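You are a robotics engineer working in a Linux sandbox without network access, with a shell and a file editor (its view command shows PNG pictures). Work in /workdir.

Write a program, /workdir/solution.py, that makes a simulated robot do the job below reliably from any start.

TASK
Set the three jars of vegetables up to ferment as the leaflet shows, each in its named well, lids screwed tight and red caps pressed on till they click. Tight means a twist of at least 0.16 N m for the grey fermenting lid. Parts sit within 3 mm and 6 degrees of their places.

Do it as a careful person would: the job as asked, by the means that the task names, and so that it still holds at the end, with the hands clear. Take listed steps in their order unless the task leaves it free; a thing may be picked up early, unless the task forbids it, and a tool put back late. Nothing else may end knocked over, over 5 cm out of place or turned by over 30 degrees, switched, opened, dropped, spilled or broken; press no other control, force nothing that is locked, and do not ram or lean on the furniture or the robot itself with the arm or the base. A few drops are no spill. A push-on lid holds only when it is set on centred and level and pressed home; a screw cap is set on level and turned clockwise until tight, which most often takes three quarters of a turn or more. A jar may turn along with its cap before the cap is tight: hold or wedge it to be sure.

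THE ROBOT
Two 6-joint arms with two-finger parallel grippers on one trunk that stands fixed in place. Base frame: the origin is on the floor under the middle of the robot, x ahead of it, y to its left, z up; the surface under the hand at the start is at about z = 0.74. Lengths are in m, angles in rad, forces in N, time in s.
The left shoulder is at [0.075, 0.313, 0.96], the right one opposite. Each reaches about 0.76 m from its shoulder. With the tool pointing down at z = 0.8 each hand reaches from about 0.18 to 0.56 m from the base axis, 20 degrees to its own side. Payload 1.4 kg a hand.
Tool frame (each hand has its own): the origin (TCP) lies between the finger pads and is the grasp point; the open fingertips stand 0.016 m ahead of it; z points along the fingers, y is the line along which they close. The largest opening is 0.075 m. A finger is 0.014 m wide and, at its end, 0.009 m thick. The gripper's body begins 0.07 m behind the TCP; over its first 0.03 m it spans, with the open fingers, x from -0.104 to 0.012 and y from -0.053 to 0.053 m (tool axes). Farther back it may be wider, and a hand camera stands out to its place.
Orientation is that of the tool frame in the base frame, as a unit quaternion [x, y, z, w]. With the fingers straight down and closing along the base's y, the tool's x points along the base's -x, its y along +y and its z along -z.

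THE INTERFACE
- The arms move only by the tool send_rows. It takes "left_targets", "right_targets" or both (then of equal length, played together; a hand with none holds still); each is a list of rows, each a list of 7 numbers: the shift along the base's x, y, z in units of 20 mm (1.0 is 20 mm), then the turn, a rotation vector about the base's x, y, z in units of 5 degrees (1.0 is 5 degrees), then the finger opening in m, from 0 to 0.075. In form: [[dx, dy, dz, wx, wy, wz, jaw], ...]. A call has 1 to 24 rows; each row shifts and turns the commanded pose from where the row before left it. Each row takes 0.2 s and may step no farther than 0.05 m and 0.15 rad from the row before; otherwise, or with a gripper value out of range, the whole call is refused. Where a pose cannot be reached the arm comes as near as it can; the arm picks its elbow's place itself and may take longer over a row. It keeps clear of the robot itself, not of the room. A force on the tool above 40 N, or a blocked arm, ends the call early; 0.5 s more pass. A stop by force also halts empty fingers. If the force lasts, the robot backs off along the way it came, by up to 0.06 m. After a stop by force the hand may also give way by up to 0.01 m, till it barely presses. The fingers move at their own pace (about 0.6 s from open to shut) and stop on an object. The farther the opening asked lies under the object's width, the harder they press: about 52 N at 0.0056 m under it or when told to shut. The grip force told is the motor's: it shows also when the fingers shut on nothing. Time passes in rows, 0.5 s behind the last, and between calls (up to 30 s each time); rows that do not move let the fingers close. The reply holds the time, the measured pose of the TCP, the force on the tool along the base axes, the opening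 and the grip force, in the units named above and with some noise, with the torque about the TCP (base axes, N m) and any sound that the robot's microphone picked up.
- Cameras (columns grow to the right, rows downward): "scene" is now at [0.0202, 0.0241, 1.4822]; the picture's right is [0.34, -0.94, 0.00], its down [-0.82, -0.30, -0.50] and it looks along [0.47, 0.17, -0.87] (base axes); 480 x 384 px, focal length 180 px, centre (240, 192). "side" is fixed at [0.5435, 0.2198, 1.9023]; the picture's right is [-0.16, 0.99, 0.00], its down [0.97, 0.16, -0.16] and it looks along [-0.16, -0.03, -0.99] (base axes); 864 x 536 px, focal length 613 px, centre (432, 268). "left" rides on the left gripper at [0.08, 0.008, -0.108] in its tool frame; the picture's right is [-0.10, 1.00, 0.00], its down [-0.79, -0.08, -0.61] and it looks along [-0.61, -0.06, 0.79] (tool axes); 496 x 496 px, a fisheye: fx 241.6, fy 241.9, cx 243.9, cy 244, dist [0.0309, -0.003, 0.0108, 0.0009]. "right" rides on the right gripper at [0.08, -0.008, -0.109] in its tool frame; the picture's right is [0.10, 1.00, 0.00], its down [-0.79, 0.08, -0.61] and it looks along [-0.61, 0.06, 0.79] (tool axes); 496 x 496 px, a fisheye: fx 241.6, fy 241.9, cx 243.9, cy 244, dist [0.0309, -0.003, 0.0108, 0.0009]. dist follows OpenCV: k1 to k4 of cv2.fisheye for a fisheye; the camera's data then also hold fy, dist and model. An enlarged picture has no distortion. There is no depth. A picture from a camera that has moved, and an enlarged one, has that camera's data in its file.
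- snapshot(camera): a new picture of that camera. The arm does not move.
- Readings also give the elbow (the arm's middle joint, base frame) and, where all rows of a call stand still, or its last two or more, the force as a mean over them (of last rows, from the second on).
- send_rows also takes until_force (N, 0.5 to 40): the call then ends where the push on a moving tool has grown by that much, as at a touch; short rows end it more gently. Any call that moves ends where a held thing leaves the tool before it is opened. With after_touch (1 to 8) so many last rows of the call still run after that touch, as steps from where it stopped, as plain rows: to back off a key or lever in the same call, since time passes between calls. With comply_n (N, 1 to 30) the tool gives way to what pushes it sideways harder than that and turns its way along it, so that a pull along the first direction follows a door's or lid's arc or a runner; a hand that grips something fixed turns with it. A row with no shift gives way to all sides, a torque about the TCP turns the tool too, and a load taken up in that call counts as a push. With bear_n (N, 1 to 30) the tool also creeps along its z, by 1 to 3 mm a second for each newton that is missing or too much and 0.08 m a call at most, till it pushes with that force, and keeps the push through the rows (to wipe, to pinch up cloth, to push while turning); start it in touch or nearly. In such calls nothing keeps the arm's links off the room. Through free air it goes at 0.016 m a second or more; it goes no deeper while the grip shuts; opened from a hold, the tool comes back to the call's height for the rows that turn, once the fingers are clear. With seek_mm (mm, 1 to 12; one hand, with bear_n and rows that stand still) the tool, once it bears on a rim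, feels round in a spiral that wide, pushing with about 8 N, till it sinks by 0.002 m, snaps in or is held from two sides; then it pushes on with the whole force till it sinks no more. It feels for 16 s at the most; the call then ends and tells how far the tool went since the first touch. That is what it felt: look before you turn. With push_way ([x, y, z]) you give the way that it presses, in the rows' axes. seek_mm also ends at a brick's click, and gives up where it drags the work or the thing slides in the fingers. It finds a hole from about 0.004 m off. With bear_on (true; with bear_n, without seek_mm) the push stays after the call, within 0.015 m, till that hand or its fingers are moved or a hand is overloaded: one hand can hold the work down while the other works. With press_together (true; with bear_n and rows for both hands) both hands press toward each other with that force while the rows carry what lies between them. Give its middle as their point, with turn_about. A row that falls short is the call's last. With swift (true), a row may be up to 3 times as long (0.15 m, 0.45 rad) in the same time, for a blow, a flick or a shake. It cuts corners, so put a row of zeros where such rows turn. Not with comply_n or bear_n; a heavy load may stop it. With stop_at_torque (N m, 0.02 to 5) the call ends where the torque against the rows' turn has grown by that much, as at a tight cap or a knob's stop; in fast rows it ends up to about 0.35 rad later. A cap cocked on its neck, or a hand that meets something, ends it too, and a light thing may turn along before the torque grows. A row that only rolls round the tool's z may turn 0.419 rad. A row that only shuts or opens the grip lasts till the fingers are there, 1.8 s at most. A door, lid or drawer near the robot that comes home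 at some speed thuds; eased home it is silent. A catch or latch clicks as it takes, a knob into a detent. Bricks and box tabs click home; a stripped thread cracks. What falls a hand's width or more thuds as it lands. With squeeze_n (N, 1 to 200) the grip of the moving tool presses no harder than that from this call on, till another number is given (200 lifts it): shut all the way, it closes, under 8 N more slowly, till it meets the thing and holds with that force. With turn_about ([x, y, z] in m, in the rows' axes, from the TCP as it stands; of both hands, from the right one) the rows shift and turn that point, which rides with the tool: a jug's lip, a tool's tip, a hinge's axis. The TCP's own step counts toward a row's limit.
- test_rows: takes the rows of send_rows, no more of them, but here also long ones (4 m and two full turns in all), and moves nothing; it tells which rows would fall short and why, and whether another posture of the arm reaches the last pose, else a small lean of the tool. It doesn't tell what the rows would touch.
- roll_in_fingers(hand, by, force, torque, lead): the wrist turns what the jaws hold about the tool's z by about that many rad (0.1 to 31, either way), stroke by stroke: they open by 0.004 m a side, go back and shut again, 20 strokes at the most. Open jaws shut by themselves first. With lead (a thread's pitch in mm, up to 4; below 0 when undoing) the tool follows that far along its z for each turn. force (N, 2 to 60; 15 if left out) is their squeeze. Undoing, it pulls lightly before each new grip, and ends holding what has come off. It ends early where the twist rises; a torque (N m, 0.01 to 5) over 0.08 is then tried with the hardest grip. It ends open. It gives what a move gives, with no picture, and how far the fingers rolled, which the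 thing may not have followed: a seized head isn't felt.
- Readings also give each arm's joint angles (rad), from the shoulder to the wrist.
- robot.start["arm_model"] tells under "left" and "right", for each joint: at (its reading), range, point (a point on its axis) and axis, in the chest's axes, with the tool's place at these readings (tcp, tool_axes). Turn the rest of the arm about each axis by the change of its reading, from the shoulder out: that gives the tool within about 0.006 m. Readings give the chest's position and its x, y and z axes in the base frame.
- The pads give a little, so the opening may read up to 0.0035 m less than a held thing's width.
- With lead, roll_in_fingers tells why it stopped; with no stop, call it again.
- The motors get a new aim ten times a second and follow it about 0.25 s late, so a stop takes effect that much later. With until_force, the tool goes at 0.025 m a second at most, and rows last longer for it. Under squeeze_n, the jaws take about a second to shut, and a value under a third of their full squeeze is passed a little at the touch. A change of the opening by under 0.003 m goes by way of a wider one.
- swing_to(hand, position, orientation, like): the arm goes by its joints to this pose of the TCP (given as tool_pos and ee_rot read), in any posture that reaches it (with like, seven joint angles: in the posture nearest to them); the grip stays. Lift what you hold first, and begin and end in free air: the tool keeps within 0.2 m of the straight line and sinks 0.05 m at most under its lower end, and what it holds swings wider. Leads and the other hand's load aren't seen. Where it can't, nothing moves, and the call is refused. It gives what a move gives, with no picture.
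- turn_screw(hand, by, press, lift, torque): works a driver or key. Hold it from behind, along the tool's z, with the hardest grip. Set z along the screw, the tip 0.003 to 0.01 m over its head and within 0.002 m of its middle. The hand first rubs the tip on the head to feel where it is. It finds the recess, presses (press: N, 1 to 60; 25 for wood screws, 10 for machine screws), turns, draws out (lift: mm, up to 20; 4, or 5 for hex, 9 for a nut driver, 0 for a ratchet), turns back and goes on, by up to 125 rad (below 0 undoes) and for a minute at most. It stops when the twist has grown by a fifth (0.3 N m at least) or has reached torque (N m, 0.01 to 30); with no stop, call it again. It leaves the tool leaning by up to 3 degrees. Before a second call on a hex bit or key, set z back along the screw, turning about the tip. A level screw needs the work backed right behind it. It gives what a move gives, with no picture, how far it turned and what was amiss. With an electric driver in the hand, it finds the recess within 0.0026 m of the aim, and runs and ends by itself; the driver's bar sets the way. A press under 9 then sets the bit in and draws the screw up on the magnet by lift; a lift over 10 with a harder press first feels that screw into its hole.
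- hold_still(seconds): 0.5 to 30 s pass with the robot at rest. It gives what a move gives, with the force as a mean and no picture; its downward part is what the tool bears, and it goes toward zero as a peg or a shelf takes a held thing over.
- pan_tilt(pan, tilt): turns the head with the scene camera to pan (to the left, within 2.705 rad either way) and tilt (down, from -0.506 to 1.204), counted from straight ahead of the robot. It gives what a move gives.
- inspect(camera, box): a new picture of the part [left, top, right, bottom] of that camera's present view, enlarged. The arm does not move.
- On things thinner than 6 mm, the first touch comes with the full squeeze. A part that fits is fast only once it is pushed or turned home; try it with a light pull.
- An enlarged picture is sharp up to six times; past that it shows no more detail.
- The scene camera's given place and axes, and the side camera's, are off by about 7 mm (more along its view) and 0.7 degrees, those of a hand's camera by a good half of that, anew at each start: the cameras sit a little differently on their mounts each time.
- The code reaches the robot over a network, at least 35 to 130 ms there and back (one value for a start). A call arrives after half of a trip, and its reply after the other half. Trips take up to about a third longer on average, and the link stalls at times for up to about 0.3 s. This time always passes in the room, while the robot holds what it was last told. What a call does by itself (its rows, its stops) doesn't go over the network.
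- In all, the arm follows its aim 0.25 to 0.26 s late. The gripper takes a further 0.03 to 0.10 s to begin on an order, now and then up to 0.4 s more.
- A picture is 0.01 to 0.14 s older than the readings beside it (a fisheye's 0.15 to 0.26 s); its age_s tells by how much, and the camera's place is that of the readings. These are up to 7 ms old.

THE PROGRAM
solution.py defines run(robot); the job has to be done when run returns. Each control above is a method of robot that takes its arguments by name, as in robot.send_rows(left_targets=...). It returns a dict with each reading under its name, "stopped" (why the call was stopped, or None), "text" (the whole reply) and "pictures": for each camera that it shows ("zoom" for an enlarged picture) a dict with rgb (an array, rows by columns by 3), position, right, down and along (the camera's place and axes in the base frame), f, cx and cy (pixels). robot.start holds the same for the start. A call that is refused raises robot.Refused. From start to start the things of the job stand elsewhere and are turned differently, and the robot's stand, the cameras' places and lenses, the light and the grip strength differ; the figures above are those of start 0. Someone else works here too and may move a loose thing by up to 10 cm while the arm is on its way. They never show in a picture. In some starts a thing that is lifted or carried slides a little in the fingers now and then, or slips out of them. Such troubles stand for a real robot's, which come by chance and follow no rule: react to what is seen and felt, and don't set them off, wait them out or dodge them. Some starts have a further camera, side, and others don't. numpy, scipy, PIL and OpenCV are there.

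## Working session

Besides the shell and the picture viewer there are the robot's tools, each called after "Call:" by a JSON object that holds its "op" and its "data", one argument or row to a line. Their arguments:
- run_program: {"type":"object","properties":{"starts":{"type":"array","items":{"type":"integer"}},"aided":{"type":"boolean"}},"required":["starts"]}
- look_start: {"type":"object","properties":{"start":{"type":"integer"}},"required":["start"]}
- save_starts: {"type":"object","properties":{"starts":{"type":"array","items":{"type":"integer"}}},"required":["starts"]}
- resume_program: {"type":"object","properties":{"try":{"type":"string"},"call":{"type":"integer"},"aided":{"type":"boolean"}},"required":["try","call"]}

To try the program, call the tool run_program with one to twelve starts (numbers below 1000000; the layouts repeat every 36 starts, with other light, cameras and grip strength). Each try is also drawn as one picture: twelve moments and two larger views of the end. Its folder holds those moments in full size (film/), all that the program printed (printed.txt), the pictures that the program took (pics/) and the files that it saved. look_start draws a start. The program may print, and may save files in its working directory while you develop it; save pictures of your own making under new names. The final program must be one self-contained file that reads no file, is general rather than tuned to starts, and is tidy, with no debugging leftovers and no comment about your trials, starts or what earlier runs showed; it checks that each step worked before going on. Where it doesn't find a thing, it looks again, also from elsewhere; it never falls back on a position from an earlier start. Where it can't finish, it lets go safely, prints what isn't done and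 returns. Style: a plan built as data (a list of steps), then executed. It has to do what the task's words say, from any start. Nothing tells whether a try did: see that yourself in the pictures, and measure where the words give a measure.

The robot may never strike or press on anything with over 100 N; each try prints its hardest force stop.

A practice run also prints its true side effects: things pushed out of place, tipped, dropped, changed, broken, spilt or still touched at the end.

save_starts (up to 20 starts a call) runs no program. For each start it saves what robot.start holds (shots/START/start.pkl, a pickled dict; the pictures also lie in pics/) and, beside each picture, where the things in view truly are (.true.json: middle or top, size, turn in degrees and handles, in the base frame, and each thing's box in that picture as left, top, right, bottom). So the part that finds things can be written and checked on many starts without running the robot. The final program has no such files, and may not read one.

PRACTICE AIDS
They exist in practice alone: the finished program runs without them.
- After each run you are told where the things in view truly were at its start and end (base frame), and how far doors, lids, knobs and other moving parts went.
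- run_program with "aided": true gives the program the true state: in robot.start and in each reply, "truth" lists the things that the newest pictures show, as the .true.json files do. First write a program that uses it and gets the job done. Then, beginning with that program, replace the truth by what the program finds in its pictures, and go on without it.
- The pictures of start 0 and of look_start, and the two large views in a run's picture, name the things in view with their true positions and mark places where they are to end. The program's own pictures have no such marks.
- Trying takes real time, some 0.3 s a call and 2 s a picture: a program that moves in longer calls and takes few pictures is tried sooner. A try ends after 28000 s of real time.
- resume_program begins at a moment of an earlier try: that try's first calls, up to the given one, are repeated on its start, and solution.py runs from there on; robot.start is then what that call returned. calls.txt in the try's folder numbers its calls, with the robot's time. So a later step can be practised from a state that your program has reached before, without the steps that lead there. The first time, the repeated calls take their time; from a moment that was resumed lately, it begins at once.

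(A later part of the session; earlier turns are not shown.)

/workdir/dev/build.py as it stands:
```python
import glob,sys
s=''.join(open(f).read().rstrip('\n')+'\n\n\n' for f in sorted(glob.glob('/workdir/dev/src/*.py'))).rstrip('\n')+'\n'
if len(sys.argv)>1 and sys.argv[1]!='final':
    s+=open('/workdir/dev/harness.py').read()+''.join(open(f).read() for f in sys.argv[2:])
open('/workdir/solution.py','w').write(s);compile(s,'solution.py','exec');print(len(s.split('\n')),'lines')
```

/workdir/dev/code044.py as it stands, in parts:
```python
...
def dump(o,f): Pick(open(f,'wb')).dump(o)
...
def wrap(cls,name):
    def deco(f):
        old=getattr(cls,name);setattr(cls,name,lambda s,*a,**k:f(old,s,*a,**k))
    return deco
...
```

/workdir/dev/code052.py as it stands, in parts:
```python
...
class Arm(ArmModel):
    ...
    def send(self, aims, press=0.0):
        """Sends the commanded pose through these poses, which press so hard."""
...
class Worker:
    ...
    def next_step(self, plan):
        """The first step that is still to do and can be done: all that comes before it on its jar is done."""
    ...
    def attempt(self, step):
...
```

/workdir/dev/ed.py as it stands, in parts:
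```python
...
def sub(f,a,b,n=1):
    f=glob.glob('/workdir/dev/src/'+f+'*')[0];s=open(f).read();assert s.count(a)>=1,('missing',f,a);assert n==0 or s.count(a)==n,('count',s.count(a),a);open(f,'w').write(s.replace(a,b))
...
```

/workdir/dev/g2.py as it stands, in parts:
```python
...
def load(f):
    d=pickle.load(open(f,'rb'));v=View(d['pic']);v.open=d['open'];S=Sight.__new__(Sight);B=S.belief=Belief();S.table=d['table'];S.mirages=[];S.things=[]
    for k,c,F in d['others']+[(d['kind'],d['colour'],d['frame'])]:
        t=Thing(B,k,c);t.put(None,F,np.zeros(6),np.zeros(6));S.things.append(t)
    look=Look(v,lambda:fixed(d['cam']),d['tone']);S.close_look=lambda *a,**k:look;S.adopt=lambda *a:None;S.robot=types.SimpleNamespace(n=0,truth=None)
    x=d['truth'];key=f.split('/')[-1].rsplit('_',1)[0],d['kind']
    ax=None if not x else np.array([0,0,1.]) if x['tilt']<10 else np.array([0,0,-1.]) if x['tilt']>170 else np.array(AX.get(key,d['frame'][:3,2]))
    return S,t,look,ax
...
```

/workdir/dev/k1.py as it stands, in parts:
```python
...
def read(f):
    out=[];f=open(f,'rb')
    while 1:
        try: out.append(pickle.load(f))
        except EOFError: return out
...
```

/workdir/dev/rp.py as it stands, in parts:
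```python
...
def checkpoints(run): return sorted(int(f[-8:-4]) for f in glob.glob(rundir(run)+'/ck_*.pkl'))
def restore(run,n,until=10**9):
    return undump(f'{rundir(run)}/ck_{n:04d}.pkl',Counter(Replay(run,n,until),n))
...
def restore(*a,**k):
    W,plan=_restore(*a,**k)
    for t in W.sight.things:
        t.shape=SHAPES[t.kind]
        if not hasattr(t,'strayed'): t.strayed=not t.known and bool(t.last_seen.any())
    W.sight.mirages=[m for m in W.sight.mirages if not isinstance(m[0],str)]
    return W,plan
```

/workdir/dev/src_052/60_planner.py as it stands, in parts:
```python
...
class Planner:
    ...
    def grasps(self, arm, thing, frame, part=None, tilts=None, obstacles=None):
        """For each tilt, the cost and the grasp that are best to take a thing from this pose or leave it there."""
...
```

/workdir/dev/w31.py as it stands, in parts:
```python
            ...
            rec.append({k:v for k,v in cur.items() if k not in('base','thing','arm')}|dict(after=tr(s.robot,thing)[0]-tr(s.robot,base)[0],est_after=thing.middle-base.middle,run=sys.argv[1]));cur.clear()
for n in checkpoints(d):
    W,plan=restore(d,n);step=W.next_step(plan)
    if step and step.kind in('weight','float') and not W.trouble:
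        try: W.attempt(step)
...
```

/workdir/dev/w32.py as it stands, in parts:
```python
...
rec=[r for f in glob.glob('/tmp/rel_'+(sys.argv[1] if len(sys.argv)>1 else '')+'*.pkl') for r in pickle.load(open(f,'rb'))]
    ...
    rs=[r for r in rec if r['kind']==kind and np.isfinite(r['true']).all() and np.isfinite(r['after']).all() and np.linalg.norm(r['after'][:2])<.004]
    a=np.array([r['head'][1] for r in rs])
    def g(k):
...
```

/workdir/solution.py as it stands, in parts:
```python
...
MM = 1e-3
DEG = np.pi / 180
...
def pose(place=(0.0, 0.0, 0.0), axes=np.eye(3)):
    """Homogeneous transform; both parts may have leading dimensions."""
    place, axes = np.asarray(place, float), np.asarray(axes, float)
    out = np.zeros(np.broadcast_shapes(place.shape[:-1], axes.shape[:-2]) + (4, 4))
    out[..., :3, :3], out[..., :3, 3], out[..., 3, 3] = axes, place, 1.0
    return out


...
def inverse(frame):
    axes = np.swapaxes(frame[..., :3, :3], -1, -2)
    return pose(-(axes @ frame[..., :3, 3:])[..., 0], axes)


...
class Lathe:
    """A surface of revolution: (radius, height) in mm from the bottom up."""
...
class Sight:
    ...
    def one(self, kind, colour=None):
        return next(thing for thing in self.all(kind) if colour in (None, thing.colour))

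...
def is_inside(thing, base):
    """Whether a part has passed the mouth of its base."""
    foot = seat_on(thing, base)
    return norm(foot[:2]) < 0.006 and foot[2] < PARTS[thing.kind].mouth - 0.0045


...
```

View /workdir/dev/m.png

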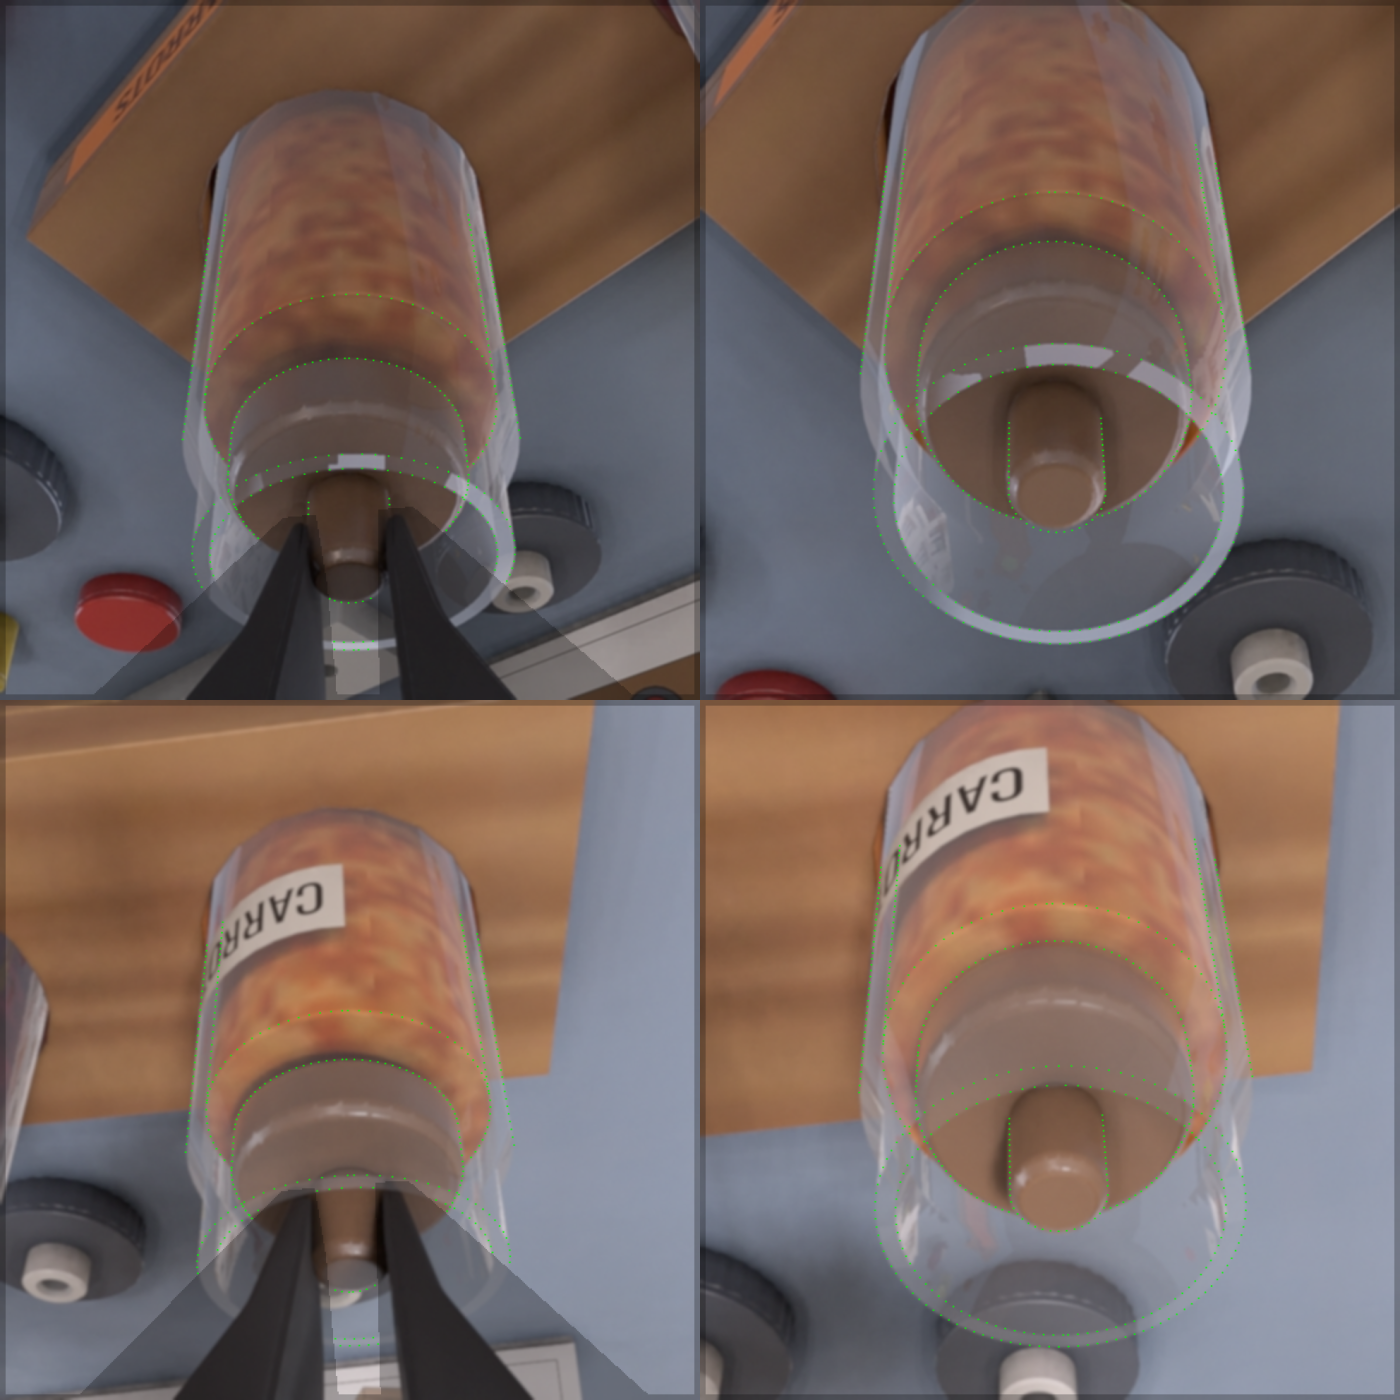

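```bash
cd /workdir/dev && mkdir -p /tmp/rel0 && mv /tmp/rel_*.pkl /tmp/rel0/ && sed -e "s/^cur={}/cur={};exec(os.environ.get('TWEAK',''))/" -e "s/if step and step.kind in('weight','float') and/if step and step.kind in os.environ.get('KINDS','weight float') and step.kind and/" -i w31.py && sed -i "s/    a=np.array(\[r\['head'\]\[1\] for r in rs\])/    if not rs: continue\n&/" w32.py && export KINDS=weight TWEAK='SHAPES["weight"].lathes=(Lathe(((20.35, 0.3), (20.35, 8.7), (19.2, 11.3))),Lathe(((6.8, 11.3), (6.8, 27.7), (4.85, 29.3)), hidden=(0,)))' && time (cat /tmp/list.txt | xargs -P2 -I{} sh -c 'b={}; CODE=code$(echo $b | cut -c1-3).py timeout 200 python w31.py $b' 2>&1 | tr '\n' ' '); echo; python w32.py
```

```text
weight for the kraut: the left arm did not get where it should weight for the beet: the left arm did not get where it should weight for the carrot: the left arm did not get where it should 033_start22 0 weight for the kraut: the left arm did not get where it should weight for the carrot: the left arm did not get where it should 033_start45 0 weight for the kraut: the fingers shut to 0.0338 m on the weight weight for the beet: the left arm did not get where it should weight for the carrot: the left arm did not get where it should 033_start48 0 weight for the carrot: the left arm did not get where it should 033_start51 2 weight for the kraut: the left arm did not get where it should weight for the beet: the left arm did not get where it should weight for the carrot: the left arm did not get where it should 033_start55 0 weight for the kraut: the fingers shut to 0.0336 m on the weight weight for the beet: the fingers shut to 0.0335 m on the weight weight for the carrot: the left arm did not get where it should 033_start58 0 weight for the kraut: the left arm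 did not get where it should 033_start61 0 weight for the kraut: the left arm did not get where it should weight for the beet: the left arm did not get where it should weight for the carrot: the left arm did not get where it should 033_start9 0 036_start117 1 weight for the kraut: the fingers shut to 0.0331 m on the weight weight for the beet: the fingers shut to 0.0333 m on the weight 036_start130 0 weight for the kraut: the left arm did not get where it should weight for the beet: the left arm did not get where it should 036_start22 0 weight for the beet: the left arm did not get where it should 036_start45 1 weight for the kraut: the left arm did not get where it should weight for the beet: the left arm did not get where it should weight for the carrot: the left arm did not get where it should 036_start58 0 weight for the kraut: the left arm did not get where it should weight for the beet: the left arm did not get where it should 036_start81 0 weight for the kraut: the left arm did not get where it should weight for the beet: the left arm did not get where it should weight for the carrot: the left arm did not get where it should 036_start9 0 weight for the beet: the left arm did not get where it should weight for the carrot: the fingers shut to 0.0337 m on the weight 036_start94 1 
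weight 5 tilt [1. 1.] height [39.  39.  39.6]
  est before                   mean [-0.18 -0.45] sd [0.26 0.22]
  est foot-middle              mean [-0.08 -0.01] sd [0.07 0.07]
  true before                  mean [-0.31 -0.84] sd [0.61 0.48]
  est-true before              mean [0.13 0.39] sd [0.84 0.44]
  tool moved                   mean [0.04 0.02] sd [0.52 0.03]
  dropped-true before          mean [-0.3  1.1] sd [0.49 0.67]
  after-dropped                mean [0. 0.] sd [0. 0.]
  true after                   mean [-0.61  0.27] sd [0.33 1.11]
  est after - true             mean [0.24 0.02] sd [0.44 0.61]
  est after-est before         mean [-0.2   0.74] sd [0.59 0.69]
   after ~ est,foot,moved,1 [-0.7   0.75  0.23 -0.69] res 0.18
   after ~ est,foot,moved,1 [ 4.13 -1.07 17.66  1.7 ] res 0.78
real	2m7.038s
user	3m41.290s
sys	0m5.931s
```

```bash
cd /workdir/dev && python - <<'E'
s=open('w31.py').read()
s=s.replace("cur={};exec(os.environ.get('TWEAK',''))","""cur={};counts={};second=False
@wrap(Arm,'settle')
def _(old,s,*a):
    n=s.robot.n
    if second and n in counts:
        for _ in range(counts[n]): s.send([s.aim])
        return
    old(s,*a);counts[n]=s.robot.n-n""")
i=s.index('for n in checkpoints')
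s=s[:i]+'''cf=f'/tmp/counts_{sys.argv[1]}.pkl'
def go():
    for n in checkpoints(d):
        W,plan=restore(d,n);step=W.next_step(plan)
        if step and step.kind and step.kind in os.environ.get('KINDS','weight float') and not W.trouble:
            try: W.attempt(step)
            except End: pass
if os.path.exists(cf): counts=pickle.load(open(cf,'rb'))
else: go();pickle.dump(counts,open(cf,'wb'))
second=True;rec.clear();exec(os.environ.get('TWEAK',''));go()
pickle.dump(rec,open(f'/tmp/rel_{sys.argv[1]}.pkl','wb'));print(sys.argv[1],len(rec))
'''
open('w31.py','w').write(s)
E
export KINDS=weight TWEAK='SHAPES["weight"].lathes=(Lathe(((20.35, 0.3), (20.35, 8.7), (19.2, 11.3))),Lathe(((6.8, 11.3), (6.8, 27.7), (4.85, 29.3)), hidden=(0,)))' && time (cat /tmp/list.txt | xargs -P2 -I{} sh -c 'b={}; CODE=code$(echo $b | cut -c1-3).py timeout 200 python w31.py $b' 2>&1 | tr '\n' ' '); echo; python w32.py
```

```text
033_start22 3 033_start45 2 033_start48 3 033_start51 3 033_start55 3 033_start58 3 033_start61 2 033_start9 3 036_start117 2 036_start130 3 036_start22 2 036_start45 3 036_start58 3 036_start81 3 036_start9 3 036_start94 3 
weight 42 tilt [0. 1.] height [39. 39. 40.]
  est before                   mean [-0.76  0.07] sd [0.54 0.38]
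  est foot-middle              mean [-0.07 -0.03] sd [0.11 0.08]
  true before                  mean [-0.79 -0.03] sd [0.68 0.77]
  est-true before              mean [0.03 0.1 ] sd [0.67 0.7 ]
  tool moved                   mean [ 0.31 -0.07] sd [0.83 0.53]
  dropped-true before          mean [0.01 0.12] sd [0.7  0.87]
  after-dropped                mean [0. 0.] sd [0. 0.]
  true after                   mean [-0.78  0.08] sd [0.6  0.77]
  est after - true             mean [0.06 0.05] sd [0.48 0.44]
  est after-est before         mean [0.04 0.07] sd [0.62 0.59]
   after ~ est,foot,moved,1 [ 0.36  0.52  0.23 -0.54] res 0.52
   after ~ est,foot,moved,1 [0.83 1.3  0.56 0.11] res 0.69
real	4m30.574s
user	8m24.513s
sys	0m8.281s
```

```bash
cd /workdir/dev && sed -n 125,470p src/60_planner.py
```

```text
    FAR = 0.06       # a gap that is wide enough for anything
    AWKWARD = 5.0    # a cost beyond which dragging is worth a thought

    def __init__(self, sight):
        self.sight, self.grudges = sight, []

    def obstacles(self, *but):
        return [(thing.shape, frame) for thing, frame in self.sight.placed()
                if thing not in but and thing.kind != "well" and not thing.in_hand()]

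    def obstacles_later(self, thing):
        """What will stand in the way when it is a thing's turn."""
        kinds = list(PARTS)[:list(PARTS).index(thing.kind) + 1]
        obstacles = self.obstacles(thing, *(other for kind in kinds[:-1] for other in self.sight.all(kind)))
        for well in self.sight.all("well"):
            frames = {"well": well.frame}
            for kind in kinds:
                frames[kind] = raised(frames[PARTS[kind].onto], PARTS[kind].seat)
                obstacles.append((SHAPES[kind], frames[kind]))
        return obstacles

    def gaps(self, arm, joints, opening, obstacles, load=None, press=0.0):
        """The least room round hand, arm and load at each of these joints; the robot must be clear of the command, too."""
        links, tool = arm.links_at(joints)
        balls, sizes = hand_balls(opening)
        load = np.zeros((0, 3)) if load is None else load
        centres = np.r_[balls, load]
        commands = [joints, joints + arm.straining(joints, press)] if press else [joints]
        from_robot = room_from_robot(arm.side, carry(chain(arm.side, np.array(commands))[2], centres)).min(0) - 0.005
        motor = links[:, 4] + 0.06 * chain(arm.side, joints)[1][:, 4]
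        forearm = np.linspace(links[:, 3], links[:, 2], 7, axis=1)
        centres = np.concatenate([carry(tool, centres), motor[:, None], forearm], 1)
        radii = np.r_[sizes, np.zeros(len(load)), np.full(8, 0.037)]
        at_tips = np.r_[balls[:, 2] > 0, np.zeros(len(load) + 8)]
        far_edge = self.sight.table[np.argsort(self.sight.table[:, 0])[2:]]
        over = centres[..., 2] - TABLE_Z - radii
        wall = np.interp(centres[..., 1], *far_edge[np.argsort(far_edge[:, 1])].T[::-1]) - centres[..., 0]
        wall -= np.interp(over, [0.05, 0.08], [-0.01, WINDOW_FRAME])
        room = np.minimum(over + 0.008 * at_tips * (over > 0), wall - radii).clip(None, self.FAR)
        room[:, :-8] = np.minimum(room[:, :-8], from_robot - radii[:-8])
        for shape, frame in obstacles:
            hull = carry(frame, hull_of(shape))
            low, high = hull.min(0) - self.FAR, hull.max(0) + self.FAR
            near = (centres[..., 2] < high[2]) & (abs(centres[..., 0] - (low[0] + high[0]) / 2) < (high[0] - low[0]) / 2) \
                & (abs(centres[..., 1] - (low[1] + high[1]) / 2) < (high[1] - low[1]) / 2)
            distance = shape_distance(shape, carry(inverse(frame), centres[near])) - radii[np.nonzero(near)[1]]
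            room[near] = np.minimum(room[near], distance)
        return room.min(1)

    def costs(self, arm, tools, heights, opening, obstacles, fold=0.0, press=0.0, backed=raised):
        """What it costs to have the tool at these poses and these heights over them; inf where it can't.

        An arm whose elbow folds by less than fold is unsteady.
        """
        joints = arm.joints_for(backed(tools[..., None, :, :], heights))
        room = joint_room(joints).min(-1)
        cost = 6 * (0.15 - room).clip(0) + 0.12 * abs(joints[..., 0, 4:]).sum(-1)
        cost += 10 * (fold + FOREARM_BEND - joints[..., 0, 2]).clip(0) ** 2
        if press:
            cost += 6 * (0.03 - joint_room(joints[..., 0, :] + arm.straining(joints[..., 0, :], press))).clip(0)
        for side, tool in self.grudges:
            apart = norm((tools - tool)[..., :3, :] * [[1.3, 1.3, 1.3, 30], [1.3, 1.3, 1.3, 30], [1.3, 1.3, 1.3, 0]], axis=(-2, -1))
            cost += 2.0 * np.exp(-apart ** 2) * (side == arm.side)
        cost[room < 0] = np.inf
        able = np.isfinite(cost)
        if able.any():
            gap = self.gaps(arm, joints[able].reshape(-1, 6), opening, obstacles, press=press).reshape(-1, len(heights)).min(1)
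            cost[able] += np.where(gap > 1.5 * MM, 1.5 * (1 - gap / 0.012).clip(0) ** 2, np.inf)
        return cost

    @staticmethod
    def headings(arm, frame, rolls=(0,)):
        """Headings round a part, in its frame, from which the fingers close about level."""
        if abs(frame[2, 2]) < 0.94:
            return np.arctan2(frame[2, 1], frame[2, 0]) + np.radians(grid([0, 180], rolls).sum(1))
        away = frame[:3, :3].T @ (frame[:3, 3] - ARM_FOOT[arm.side]) * frame[2, 2]
        return np.arctan2(away[1], away[0]) + np.radians([0, 7, -7, *range(15, 136, 15), *range(-15, -136, -15)])

    def grasps(self, arm, thing, frame, part=None, tilts=None, obstacles=None):
        """For each tilt, the cost and the grasp that are best to take a thing from this pose or leave it there."""
        part = part or PARTS[thing.kind]
        tilts, askew = (np.radians(part.tilts), np.radians(part.askew)) if tilts is None else (tilts, np.zeros(1))
        heading, askew = grid(self.headings(arm, frame, part.rolls), askew).T
        grasps, heights = part.held_at(heading, tilts[:, None], askew), np.linspace(0, part.hover, 3)
        obstacles = (obstacles or self.obstacles(thing)) + [(thing.shape, frame)] * part.endwise
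        cost = self.costs(arm, frame @ grasps, heights, part.opening, obstacles, 0.65, backed=part.backed)
        cost += 2 * abs((frame @ grasps)[..., 2, 1]) + 4 * askew ** 2
        best = np.arange(len(tilts)), cost.argmin(1)
        leans = np.arcsin(np.clip(-(frame @ grasps[best])[:, 2, 0], -1, 1))
        return cost[best] + ((leans - BEST_TILT) / (70 * DEG)) ** 2, grasps[best]

    def deepened(self, move):
        """A grasp with the very tips, moved on toward the part's axis as far as the arm will stretch and there is room."""
        grasps = pose(np.linspace(0, -1, 13)[:, None] * carry(move.grasp, GRASP_POINT) * [1, 1, 0]) @ move.grasp
        joints = move.arm.joints_for(move.thing.frame @ grasps[1:])
        gaps = self.gaps(move.arm, joints, move.part.opening, self.obstacles(move.thing))
        return grasps[((joint_room(joints) > -0.025) & (gaps > MM)).cumprod().sum()]

    def fittings(self, arm, thing, base, tilts=None):
        """For each tilt, the cost and the grasp that are best to fit a part onto its base."""
        part = PARTS[thing.kind]
        tilts = np.radians(part.tilts) if tilts is None else tilts
        grasps = part.held_at(self.headings(arm, base.frame)[None], tilts[:, None])
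        low = max(part.release, part.mouth - part.grasp + 0.014)
        heights = np.array([low, (low + part.mouth) / 2 + 0.012, part.mouth + 0.025])
        opening = min(part.width + 0.012, WIDE_OPEN)
        cost = self.costs(arm, base.frame @ grasps, heights, opening, self.obstacles(thing), 1.0, part.press)
        best = np.arange(len(tilts)), cost.argmin(1)
        return cost[best] + ((tilts - BEST_TILT) / part.leeway) ** 2, grasps[best]

    def ease(self, arm, joints, lid):
        """How far a hand on a lid is from a joint's end, a stretched elbow or a neighbour; it is steady above zero."""
        room = np.minimum(joint_room(joints), joint_room(joints + arm.straining(joints, WEDGING_PRESS)) + 0.03)
        gaps = self.gaps(arm, joints, WIDE_OPEN, self.obstacles(lid), press=WEDGING_PRESS)
        return np.min([3 * (room - 0.08), joints[:, 2] - FOREARM_BEND - 0.65, 100 * (gaps - 0.003)], 0)

    def stroke(self, arm, lid):
        """The grasp from which the hand can turn a lid the farthest clockwise, and the least ease on that way."""
        away = lid.frame[:3, 3] - ARM_FOOT[arm.side]
        headings = np.arctan2(away[1], away[0]) - span(100 * DEG, 10 * DEG)
        tilts = np.radians([8, 14, 20, 26, 32, 38, 44])
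        grasps = PARTS["lid"].held_at(headings[None], tilts[:, None])
        ease = self.ease(arm, arm.joints_for(pose(lid.frame[:3, 3]) @ grasps).reshape(-1, 6), lid).reshape(len(tilts), -1)
        level = min(max(ease[:, first:first + 7].min(1).max() for first in range(len(headings) - 6)), 0.0)
        if level < -0.35:
            raise Trouble("there is no room to turn the lid")
        widths = np.stack([(ease[:, first:] >= level).cumprod(1).sum(1) for first in range(len(headings))], 1)
        merit = widths * (1 - abs(tilts[:, None] - BEST_TILT))
        return grasps.reshape(-1, 4, 4)[merit.argmax()], level

    def free_spots(self, thing, taker, giver, obstacles, tilt=0.0):
        """Free spots of the table, those first that the taker and the giver, leaning so, reach most easily."""
        spots = self.sight.table_points(0.015, 0.05)
        away = [(spots - ARM_FOOT[arm.side]) * [1, 1, 0] for arm in (taker, giver)]
        before = spots - 0.15 * unit(away[1]) + (0.08 * np.cos(tilt) - 0.03) * UP
        room, camera_room = np.min([shape_distance(shape, carry(inverse(frame), np.r_[spots + 0.01 * UP, before]))
                                    for shape, frame in obstacles], 0).reshape(2, -1)
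        room -= thing.shape.bodies[-1][0] * MM
        cost = 25 * (0.07 - room).clip(0) + 6 * (abs(norm(away[0], axis=1) - 0.41) - 0.07).clip(0)
        cost += 3 * (abs(norm(away[1], axis=1) - 0.4 - 0.15 * tilt) - 0.08).clip(0)
        cost += 60 * (0.035 - camera_room).clip(0) * (tilt > 0.7)
        cost += 10 * (0.28 - spots[:, 0]).clip(0) + 0.5 * norm(spots - thing.middle, axis=1)
        chosen = []
        for index in np.argsort(cost):
            if room[index] > 0.022 and len(chosen) < 8 and all(norm(spots[index] - spot) > 0.05 for spot in chosen):
                chosen.append(spots[index])
        return chosen

    def relays(self, giver, thing, part, picks, taker, onward=0.0, later=()):
        """Moves that take a thing, with these costs and grasps, to spots where the taker can get it."""
        easiest = picks[1][picks[0].argmin()]
        if any(part.askew):
            yield Move(picks[0].min() + 4, giver, thing, part, easiest)
            return
        tilt = tilt_and_heading(easiest)[0]
        for spot in self.free_spots(thing, taker, giver, self.obstacles(thing) + list(later), tilt):
            again = (self.grasps(taker, thing, pose(spot), obstacles=later)[0] + onward).min()
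            there = picks[0] + self.grasps(giver, thing, pose(spot), part)[0]
            yield Move(there.min() + again, giver, thing, part, picks[1][there.argmin()], pose(spot))

    @staticmethod
    def takeovers(holding, part):
        """Grasps that take a part from a hand that holds it so, and what their closeness to that hand costs."""
        usual = PARTS[part.kind]
        grasps = usual.held_at(*grid(np.arange(0, 360, 30) * DEG, np.array([0, 15, 30]) * DEG).T)
        (held, radii), (coming, _) = hand_balls(part.opening), hand_balls(usual.opening)
        coming = carry(raised(grasps[:, None], np.array([0, 0.012, 0.03])), coming)
        gaps = (norm(coming[..., None, :] - carry(holding, held), axis=-1) - radii - radii[:, None]).min((1, 2, 3))
        return np.where(gaps > 2 * MM, 3 * (1 - gaps / 0.012).clip(0) ** 2, np.inf), grasps

    def meeting(self, giver, taker):
        """A pose in the air for the part that the giver holds, and the grasp with which the taker gets it there."""
        holding, obstacles = inverse(giver.held.frame) @ giver.frame, self.obstacles()
        closeness, grasps = self.takeovers(holding, giver.part)
        toward = np.sign(ARM_FOOT[taker.side][1]) * np.radians([60, 90, 120, 150])
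        heading, tilt, twirl = grid(toward, np.radians([30, 60, 90, 120]), np.arange(0, 360, 30) * DEG).T
        axes = spin(heading) @ pose(axes=turn(tilt[:, None] * [0, 1, 0])) @ spin(twirl)
        frames = (pose(grid([0.3, 0.38], [-0.1, 0, 0.1], [0.94, 1.0, 1.07]))[:, None] @ axes).reshape(-1, 4, 4)
        giving = joint_room(giver.joints_for(frames @ holding))
        frames, giving = frames[giving > 0.1], giving[giving > 0.1]
        ways = raised(grasps[:, None], np.array([0, STANDOFF]))
        room = np.minimum(joint_room(taker.joints_for(frames[:, None, None] @ ways)).min(-1), giving[:, None])
        which, way = np.unravel_index(np.argsort(closeness - 3 * room, axis=None)[:400], room.shape)
        cost = closeness[way] + self.costs(giver, frames[which] @ holding, np.array([-0.03, 0]), giver.part.opening, obstacles, 0.8)
        cost += self.costs(taker, frames[which, None] @ ways[way], np.array([-0.03, 0]), WIDE_OPEN, obstacles, 0.8).mean(1)
        if not np.isfinite(cost).any():
            raise Trouble(f"the hands cannot meet round the {giver.held.kind}")
        return frames[which[cost.argmin()]], grasps[way[cost.argmin()]]

    def rescue(self, arm, thing):
        """The move that takes a fallen part up by its foot, for the other hand to take it over."""
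        part = LOW_GRIPS[thing.kind]
        cost, grasps = self.grasps(arm, thing, thing.frame, part)
        cost += [self.takeovers(grasp, part)[0].min() if np.isfinite(able) else 0 for able, grasp in zip(cost, grasps)]
        return Move(cost.min() + 3, arm, thing, part, grasps[cost.argmin()])

    def drag(self, arm, thing):
        """The move that draws a part nearer under the shut fingertips of a hand on its side; one that lies, lengthwise."""
        frame, obstacles = thing.frame, self.obstacles(thing)
        outward = spin(np.arctan2(*(thing.middle - ARM_FOOT[arm.side])[1::-1]))
        if lean(frame) < 1:
            short, height = DRAG_POINTS[thing.kind]
            touch = pose(frame[:3, 3]) @ outward @ pose([-short, 0, height + 0.008])
            angles = np.arange(-50, 51, 25) * DEG
        else:
            radius, bottom, top = np.array(thing.shape.bodies[-1]) * MM
            touch = pose(carry(frame, (bottom + top) / 2 * UP) + (radius + 0.008) * UP) @ outward
            along = (inverse(outward) @ frame)[:2, 2]
            angles = [np.arctan2(*(along * np.sign(along[0]))[::-1])]
        heading, tilt, roll = grid(np.arange(-32, 33, 8), np.arange(46, 79, 2), [-90, -75, -60, -45, 45, 60, 75, 90]).T * DEG
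        tools = touch @ pose(axes=pointing(heading, tilt)) @ spin(roll) @ pose(-GRASP_POINT)
        cost = self.costs(arm, tools, np.array([-0.006, 0.02, 0.04]), 0.0, obstacles, 0.8)
        tools, cost = tools[np.argsort(cost)[:60]], np.sort(cost)[:60]
        length, angle = grid([0.03, 0.05, 0.07], angles).T
        ways = carry(outward, -length[:, None] * np.c_[np.cos(angle), np.sin(angle), 0 * angle])
        stages = np.linspace(ways / 5, ways, 5, axis=1)
        swept = carry(frame, hull_of(thing.shape)) + stages[:, :, None]
        room = np.min([shape_distance(shape, carry(inverse(at), swept)).min(2) for shape, at in obstacles], 0)
        ends = np.where(room.min(1) > 0.004, 40 * (0.035 - room[:, -1]).clip(0) + abs(angle), np.inf)
        ends += 30 * (norm((thing.middle + ways - ARM_FOOT[arm.side])[:, :2], axis=1) - 0.63).clip(0)
        on_the_way = self.costs(arm, pose(stages)[:, :, None] @ tools, np.array([-0.006, 0.04]), 0.0, obstacles)
        cost = cost + ends[:, None] + on_the_way.max(1)
        way, tool = np.unravel_index(cost.argmin(), cost.shape)
        part = replace(PARTS[thing.kind], grasp=thing.shape.height, drags=True)
        return Move(cost.min() + 4, arm, thing, part, inverse(frame) @ tools[tool], pose(ways[way]) @ frame)

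    def drags(self, things):
        """The moves that draw those of these things nearer which are far from both arms."""
        return [self.drag(arm, thing) for thing in things for arm in self.sight.arms.values()
                if is_far(thing) and (thing.kind in DRAG_POINTS if lean(thing.frame) < 1 else thing.kind in ("airlock", "float"))
                and lean(thing.frame) < 1.75]

    def picks(self, thing, obstacles=None):
        """For each arm and each grip that may suit a thing: the costs and the grasps to take it."""
        found, part = {}, PARTS[thing.kind]
        for arm in self.sight.arms.values() if lean(thing.frame) < 1.75 else ():
            found[arm, thing, part] = self.grasps(arm, thing, thing.frame, part, None, obstacles)
            for grip in FAR_GRIPS if lean(thing.frame) < 1 else END_GRIPS:
                if grip.kind == thing.kind and found[arm, thing, part][0].min() > 2.0:
                    cost, grasps = self.grasps(arm, thing, thing.frame, grip, None, obstacles)
                    found[arm, thing, grip] = cost + 0.7, grasps
        return found

    def clearings(self, thing):
        """The moves that take away a loose part which keeps the hands from a thing."""
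        loose = [other for other in self.sight.things if other.is_loose()]
        for (arm, _, grip), (cost, grasps) in self.picks(thing, self.obstacles(*loose)).items():
            tool = thing.frame @ grasps[[cost.argmin()]]
            for other in loose if np.isfinite(cost.min()) else ():
                if other is not thing and np.isinf(self.costs(arm, tool, np.zeros(1), grip.opening, [(other.shape, other.frame)])):
                    for way, pick in self.picks(other).items():
                        yield from self.relays(*way, pick, self.sight.arms["left"], cost.min() + 4)

    def best_move(self, things, base):
        """The easiest next move toward having one of these like things on the base."""
        arms, part = list(self.sight.arms.values()), PARTS[things[0].kind]
        fits = {arm: self.fittings(arm, things[0], base) for arm in arms}
        taker = min(arms, key=lambda arm: fits[arm][0].min())
        if things[0].parent is base:
            cost, grasps = fits[taker]
            return Move(cost.min(), taker, things[0], part, grasps[cost.argmin()])
        picks = {way: pick for thing in things for way, pick in self.picks(thing).items()}
        moves = [self.rescue(arm, thing) for thing in things for arm in arms if lean(thing.frame) > 1]
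        for (arm, thing, grip), (cost, grasps) in picks.items():
            if grip is part:
                both = cost + fits[arm][0]
                moves.append(Move(both.min(), arm, thing, part, grasps[both.argmin()]))
        onward = fits[taker][0] + 1.0 + 0.6 * (part.kind == "airlock")
        for way, pick in sorted(picks.items(), key=lambda entry: entry[1][0].min()):
            if pick[0].min() + onward.min() < min(move.cost for move in moves):
                moves += self.relays(*way, pick, taker, onward)
        if min(move.cost for move in moves) > self.AWKWARD:
            moves += self.drags(things)
        if min(move.cost for move in moves) == np.inf:
            moves += [move for thing in things for move in self.clearings(thing)]
        return min(moves, key=lambda move: move.cost)

    def way_out(self, thing):
        """A move that takes a thing from where it is far off or the growing stacks would hem it in, if it needs one."""
        arms, later = list(self.sight.arms.values()), self.obstacles_later(thing)
        places = pose(0.009 * np.array(ring(1, 0, 4))) @ thing.frame
        hemmed, place = max(((min(self.grasps(arm, thing, place, obstacles=later)[0].min() for arm in arms), place)
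                             for place in places), key=lambda entry: entry[0])
        now = min(self.grasps(arm, thing, place)[0].min() for arm in arms)
        if hemmed < 1.6 or now + 0.8 >= hemmed and not is_far(thing):
            return None
        moves = [move for way, pick in self.picks(thing).items() if pick[0].min() < hemmed - 0.8
                 for move in self.relays(*way, pick, self.sight.arms["left"], later=later)]
        waiting = [cost.min() for cost, _ in self.picks(thing, later).values()]
        if min([move.cost for move in moves] + waiting, default=np.inf) > self.AWKWARD:
            moves += self.drags([thing])
        return min((move for move in moves if move.cost < hemmed), key=lambda move: move.cost, default=None)

    def viewpoint(self, point, arms):
        """One of these arms and a pose of its tool from which the hand's camera looks down on a point of the table."""
        best = np.inf, None, None
        for arm in arms:
            tilts = np.radians([15, 25, 5, 35, 45, -5, -15])
            tools = pose(point, pointing(self.headings(arm, pose(point))[None], tilts[:, None])) @ pose(-0.2 * UP)
            cost = self.costs(arm, tools, np.array([-0.02, 0.0]), WIDE_OPEN, self.obstacles(), 0.5) + abs(tilts[:, None] - BEST_TILT)
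            best = min(best, (cost.min(), arm, tools.reshape(-1, 4, 4)[cost.argmin()]), key=lambda choice: choice[0])
        return best[1:]

    def route(self, arm, goal, tolerance=0.016):
        """Corners of a way to these joints that keeps clear, rising and drawing in as needed."""
        obstacles, opening, load = self.obstacles(), max(arm.opening, arm.jaw), None
        for other in self.sight.arms.values():
            if other is not arm and not other.parked:
                obstacles += [(HAND, other.frame)] + ([(other.held.shape, other.held.frame)] if other.held else [])
        if arm.held:
            load = carry(inverse(arm.frame) @ arm.held.frame, hull_of(arm.held.shape))
        ends = np.array([arm.joints, goal])
        end_gaps = self.gaps(arm, ends, opening, obstacles, load)
        end_tools = arm.links_at(ends)[1]
        wanted = 0.022 + (0.0 if arm.side in self.sight.aimed else 0.03)

        def lack(start, end):
            joints = np.linspace(start, end, int(abs(end - start).max() / 0.035) + 3)
            tools = arm.links_at(joints)[1]
            gone = norm(tools[:, None, :3, 3] - end_tools[:, :3, 3], axis=2)
            need = np.minimum((end_gaps - 0.002 + 0.2 * gone).min(1), wanted)
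            spill = 0.0
            if arm.held and arm.held.kind == "jar":
                seat = inverse(arm.frame) @ arm.held.frame
                spill = 0.1 * (lean(tools @ seat).max() - lean(end_tools @ seat).max() - 0.2)
            return max((need - self.gaps(arm, joints, opening, obstacles, load)).max(), spill, 0.0)

        def lifts(end, tool):
            inward = unit((ARM_FOOT[arm.side] - tool[:3, 3]) * [1, 1, 0])
            steps = grid([0.03, 0.06, 0.1, 0.14, 0.19], [0, 0.05, 0.1, 0.17]) @ np.array([UP, inward])
            joints = arm.joints_for(pose(steps) @ tool)
            able = joint_room(joints) > 0.02
            return [(0.0, 0.0, end)] + [(lack(end, lift), norm(step), lift) for lift, step in zip(joints[able], steps[able])]

        pairs = itertools.product(*(lifts(end, tool) for end, tool in zip(ends, end_tools)))
        best = np.inf, None
        for up, down in sorted(pairs, key=lambda pair: 50 * max(pair[0][0], pair[1][0]) + pair[0][1] + pair[1][1]):
            if max(up[0], down[0]) < best[0]:
                best = min(best, (max(up[0], down[0], lack(up[2], down[2])), [up[2], down[2], goal]), key=lambda way: way[0])
            if best[0] < 0.001:
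                break
        if best[0] > tolerance:
            raise Hindered(f"the {arm.side} arm finds no clear way")
        return best[1]
```

```bash
cd /workdir/dev && cat > /tmp/e.py <<'E'
from ed import sub
sub('10','''Lathe(((20.55, 0.3), (20.55, 8.7), (19.4, 11.3))),
                             Lathe(((6.85, 11.3), (6.85, 27.7), (4.9, 29.3)), hidden=(0,))),''','''Lathe(((20.35, 0.3), (20.35, 8.7), (19.2, 11.3))),
                             Lathe(((6.8, 11.3), (6.8, 27.7), (4.85, 29.3)), hidden=(0,))),''')
sub('60','''    slack: float = 0.02   # how much wider''','''    aside: float = 0.01   # how far from its base's axis it may be left
    slack: float = 0.02   # how much wider''')
sub('60','''20 * DEG, 0.0, 0.005, (1.0, 1.0, 1.0)),''','''20 * DEG, 0.0, 0.005, (1.0, 1.0, 1.0), 0.0009),''')
sub('60','''30 * DEG, 0.0, 0.008, (1.5, 1.0, 1.0)),''','''30 * DEG, 0.0, 0.008, (1.5, 1.0, 1.0), 0.003),''')
sub('70','''or aside > 0.0024 and not part.press)''','''or aside > part.aside)''')
sub('70','''def holding_for(arm, base, grasp):''','''def middle_way(base, well):
    """A base's frame, shifted halfway to the axis of its well, so that a loose part is near both axes."""
    return pose(np.clip((well.frame - base.frame)[:3, 3] / 2, -MM, MM) * [1, 1, 0]) @ base.frame


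def holding_for(arm, base, grasp):''')
sub('70','''        thing, part, arm.clicked = arm.held, arm.part, False
        if is_inside(thing, base):
            tool = holding_for(arm, lambda: base.frame, inverse(base.frame) @ arm.frame)''','''        thing, part, arm.clicked = arm.held, arm.part, False

        def place():
            return middle_way(base, self.sight.one("well", step.vegetable)) if thing.kind == "float" else base.frame

        if is_inside(thing, base):
            tool = holding_for(arm, place, inverse(base.frame) @ arm.frame)''')
sub('70','''            tool = holding_for(arm, lambda: base.frame, grasps[0])''','''            tool = holding_for(arm, place, grasps[0])''')
E
PYTHONPATH=.:$PYTHONPATH python /tmp/e.py; diff -r src src_052; grep -n "class Part" -A22 src/60_planner.py | head -5; cat > wonly.py <<'E'
PLAN_FILTER=lambda p:[s for s in p[:8] if s.action!='make_room' or True]
E
python build.py dev wonly.py; cp ../solution.py code053.py
```

```text
diff -r src/10_shapes.py src_052/10_shapes.py
36,37c36,37
<     "weight": Shape(0.0293, (Lathe(((20.35, 0.3), (20.35, 8.7), (19.2, 11.3))),
<                              Lathe(((6.8, 11.3), (6.8, 27.7), (4.85, 29.3)), hidden=(0,))),
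---
>     "weight": Shape(0.0293, (Lathe(((20.55, 0.3), (20.55, 8.7), (19.4, 11.3))),
>                              Lathe(((6.85, 11.3), (6.85, 27.7), (4.9, 29.3)), hidden=(0,))),
diff -r src/60_planner.py src_052/60_planner.py
41d40
<     aside: float = 0.01   # how far from its base's axis it may be left
72c71
<     Part("weight", "jar", 0.0137, 0.025, 0.105, 0.076, 0.072, 20 * DEG, 0.0, 0.005, (1.0, 1.0, 1.0), 0.0009),
---
>     Part("weight", "jar", 0.0137, 0.025, 0.105, 0.076, 0.072, 20 * DEG, 0.0, 0.005, (1.0, 1.0, 1.0)),
75c74
<     Part("float", "airlock", 0.021, 0.026, 0.068, 0.050, 0.025, 30 * DEG, 0.0, 0.008, (1.5, 1.0, 1.0), 0.003),
---
>     Part("float", "airlock", 0.021, 0.026, 0.068, 0.050, 0.025, 30 * DEG, 0.0, 0.008, (1.5, 1.0, 1.0)),
diff -r src/70_job.py src_052/70_job.py
69,73d68
< def middle_way(base, well):
<     """A base's frame, shifted halfway to the axis of its well, so that a loose part is near both axes."""
<     return pose(np.clip((well.frame - base.frame)[:3, 3] / 2, -MM, MM) * [1, 1, 0]) @ base.frame
< 
< 
236c231
<         amiss = over > 0.008 or strict and (over > 0.0025 or lean(seat) > 4.5 * DEG or aside > part.aside)
---
>         amiss = over > 0.008 or strict and (over > 0.0025 or lean(seat) > 4.5 * DEG or aside > 0.0024 and not part.press)
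533,536d527
< 
<         def place():
<             return middle_way(base, self.sight.one("well", step.vegetable)) if thing.kind == "float" else base.frame
< 
538c529
<             tool = holding_for(arm, place, inverse(base.frame) @ arm.frame)
---
>             tool = holding_for(arm, lambda: base.frame, inverse(base.frame) @ arm.frame)
547c538
<             tool = holding_for(arm, place, grasps[0])
---
>             tool = holding_for(arm, lambda: base.frame, grasps[0])
28:class Part:
29-    """How one kind of part is held and where it goes; heights are in the frame of what it goes onto."""
30-    kind: str
31-    onto: str
32-    width: float          # between the fingers
2734 lines
```

```bash
cd /workdir/dev && rm wonly.py && python build.py dev && cp ../solution.py code053.py && rm -rf src_053 && cp -r src src_053
```

```text
2733 lines
```

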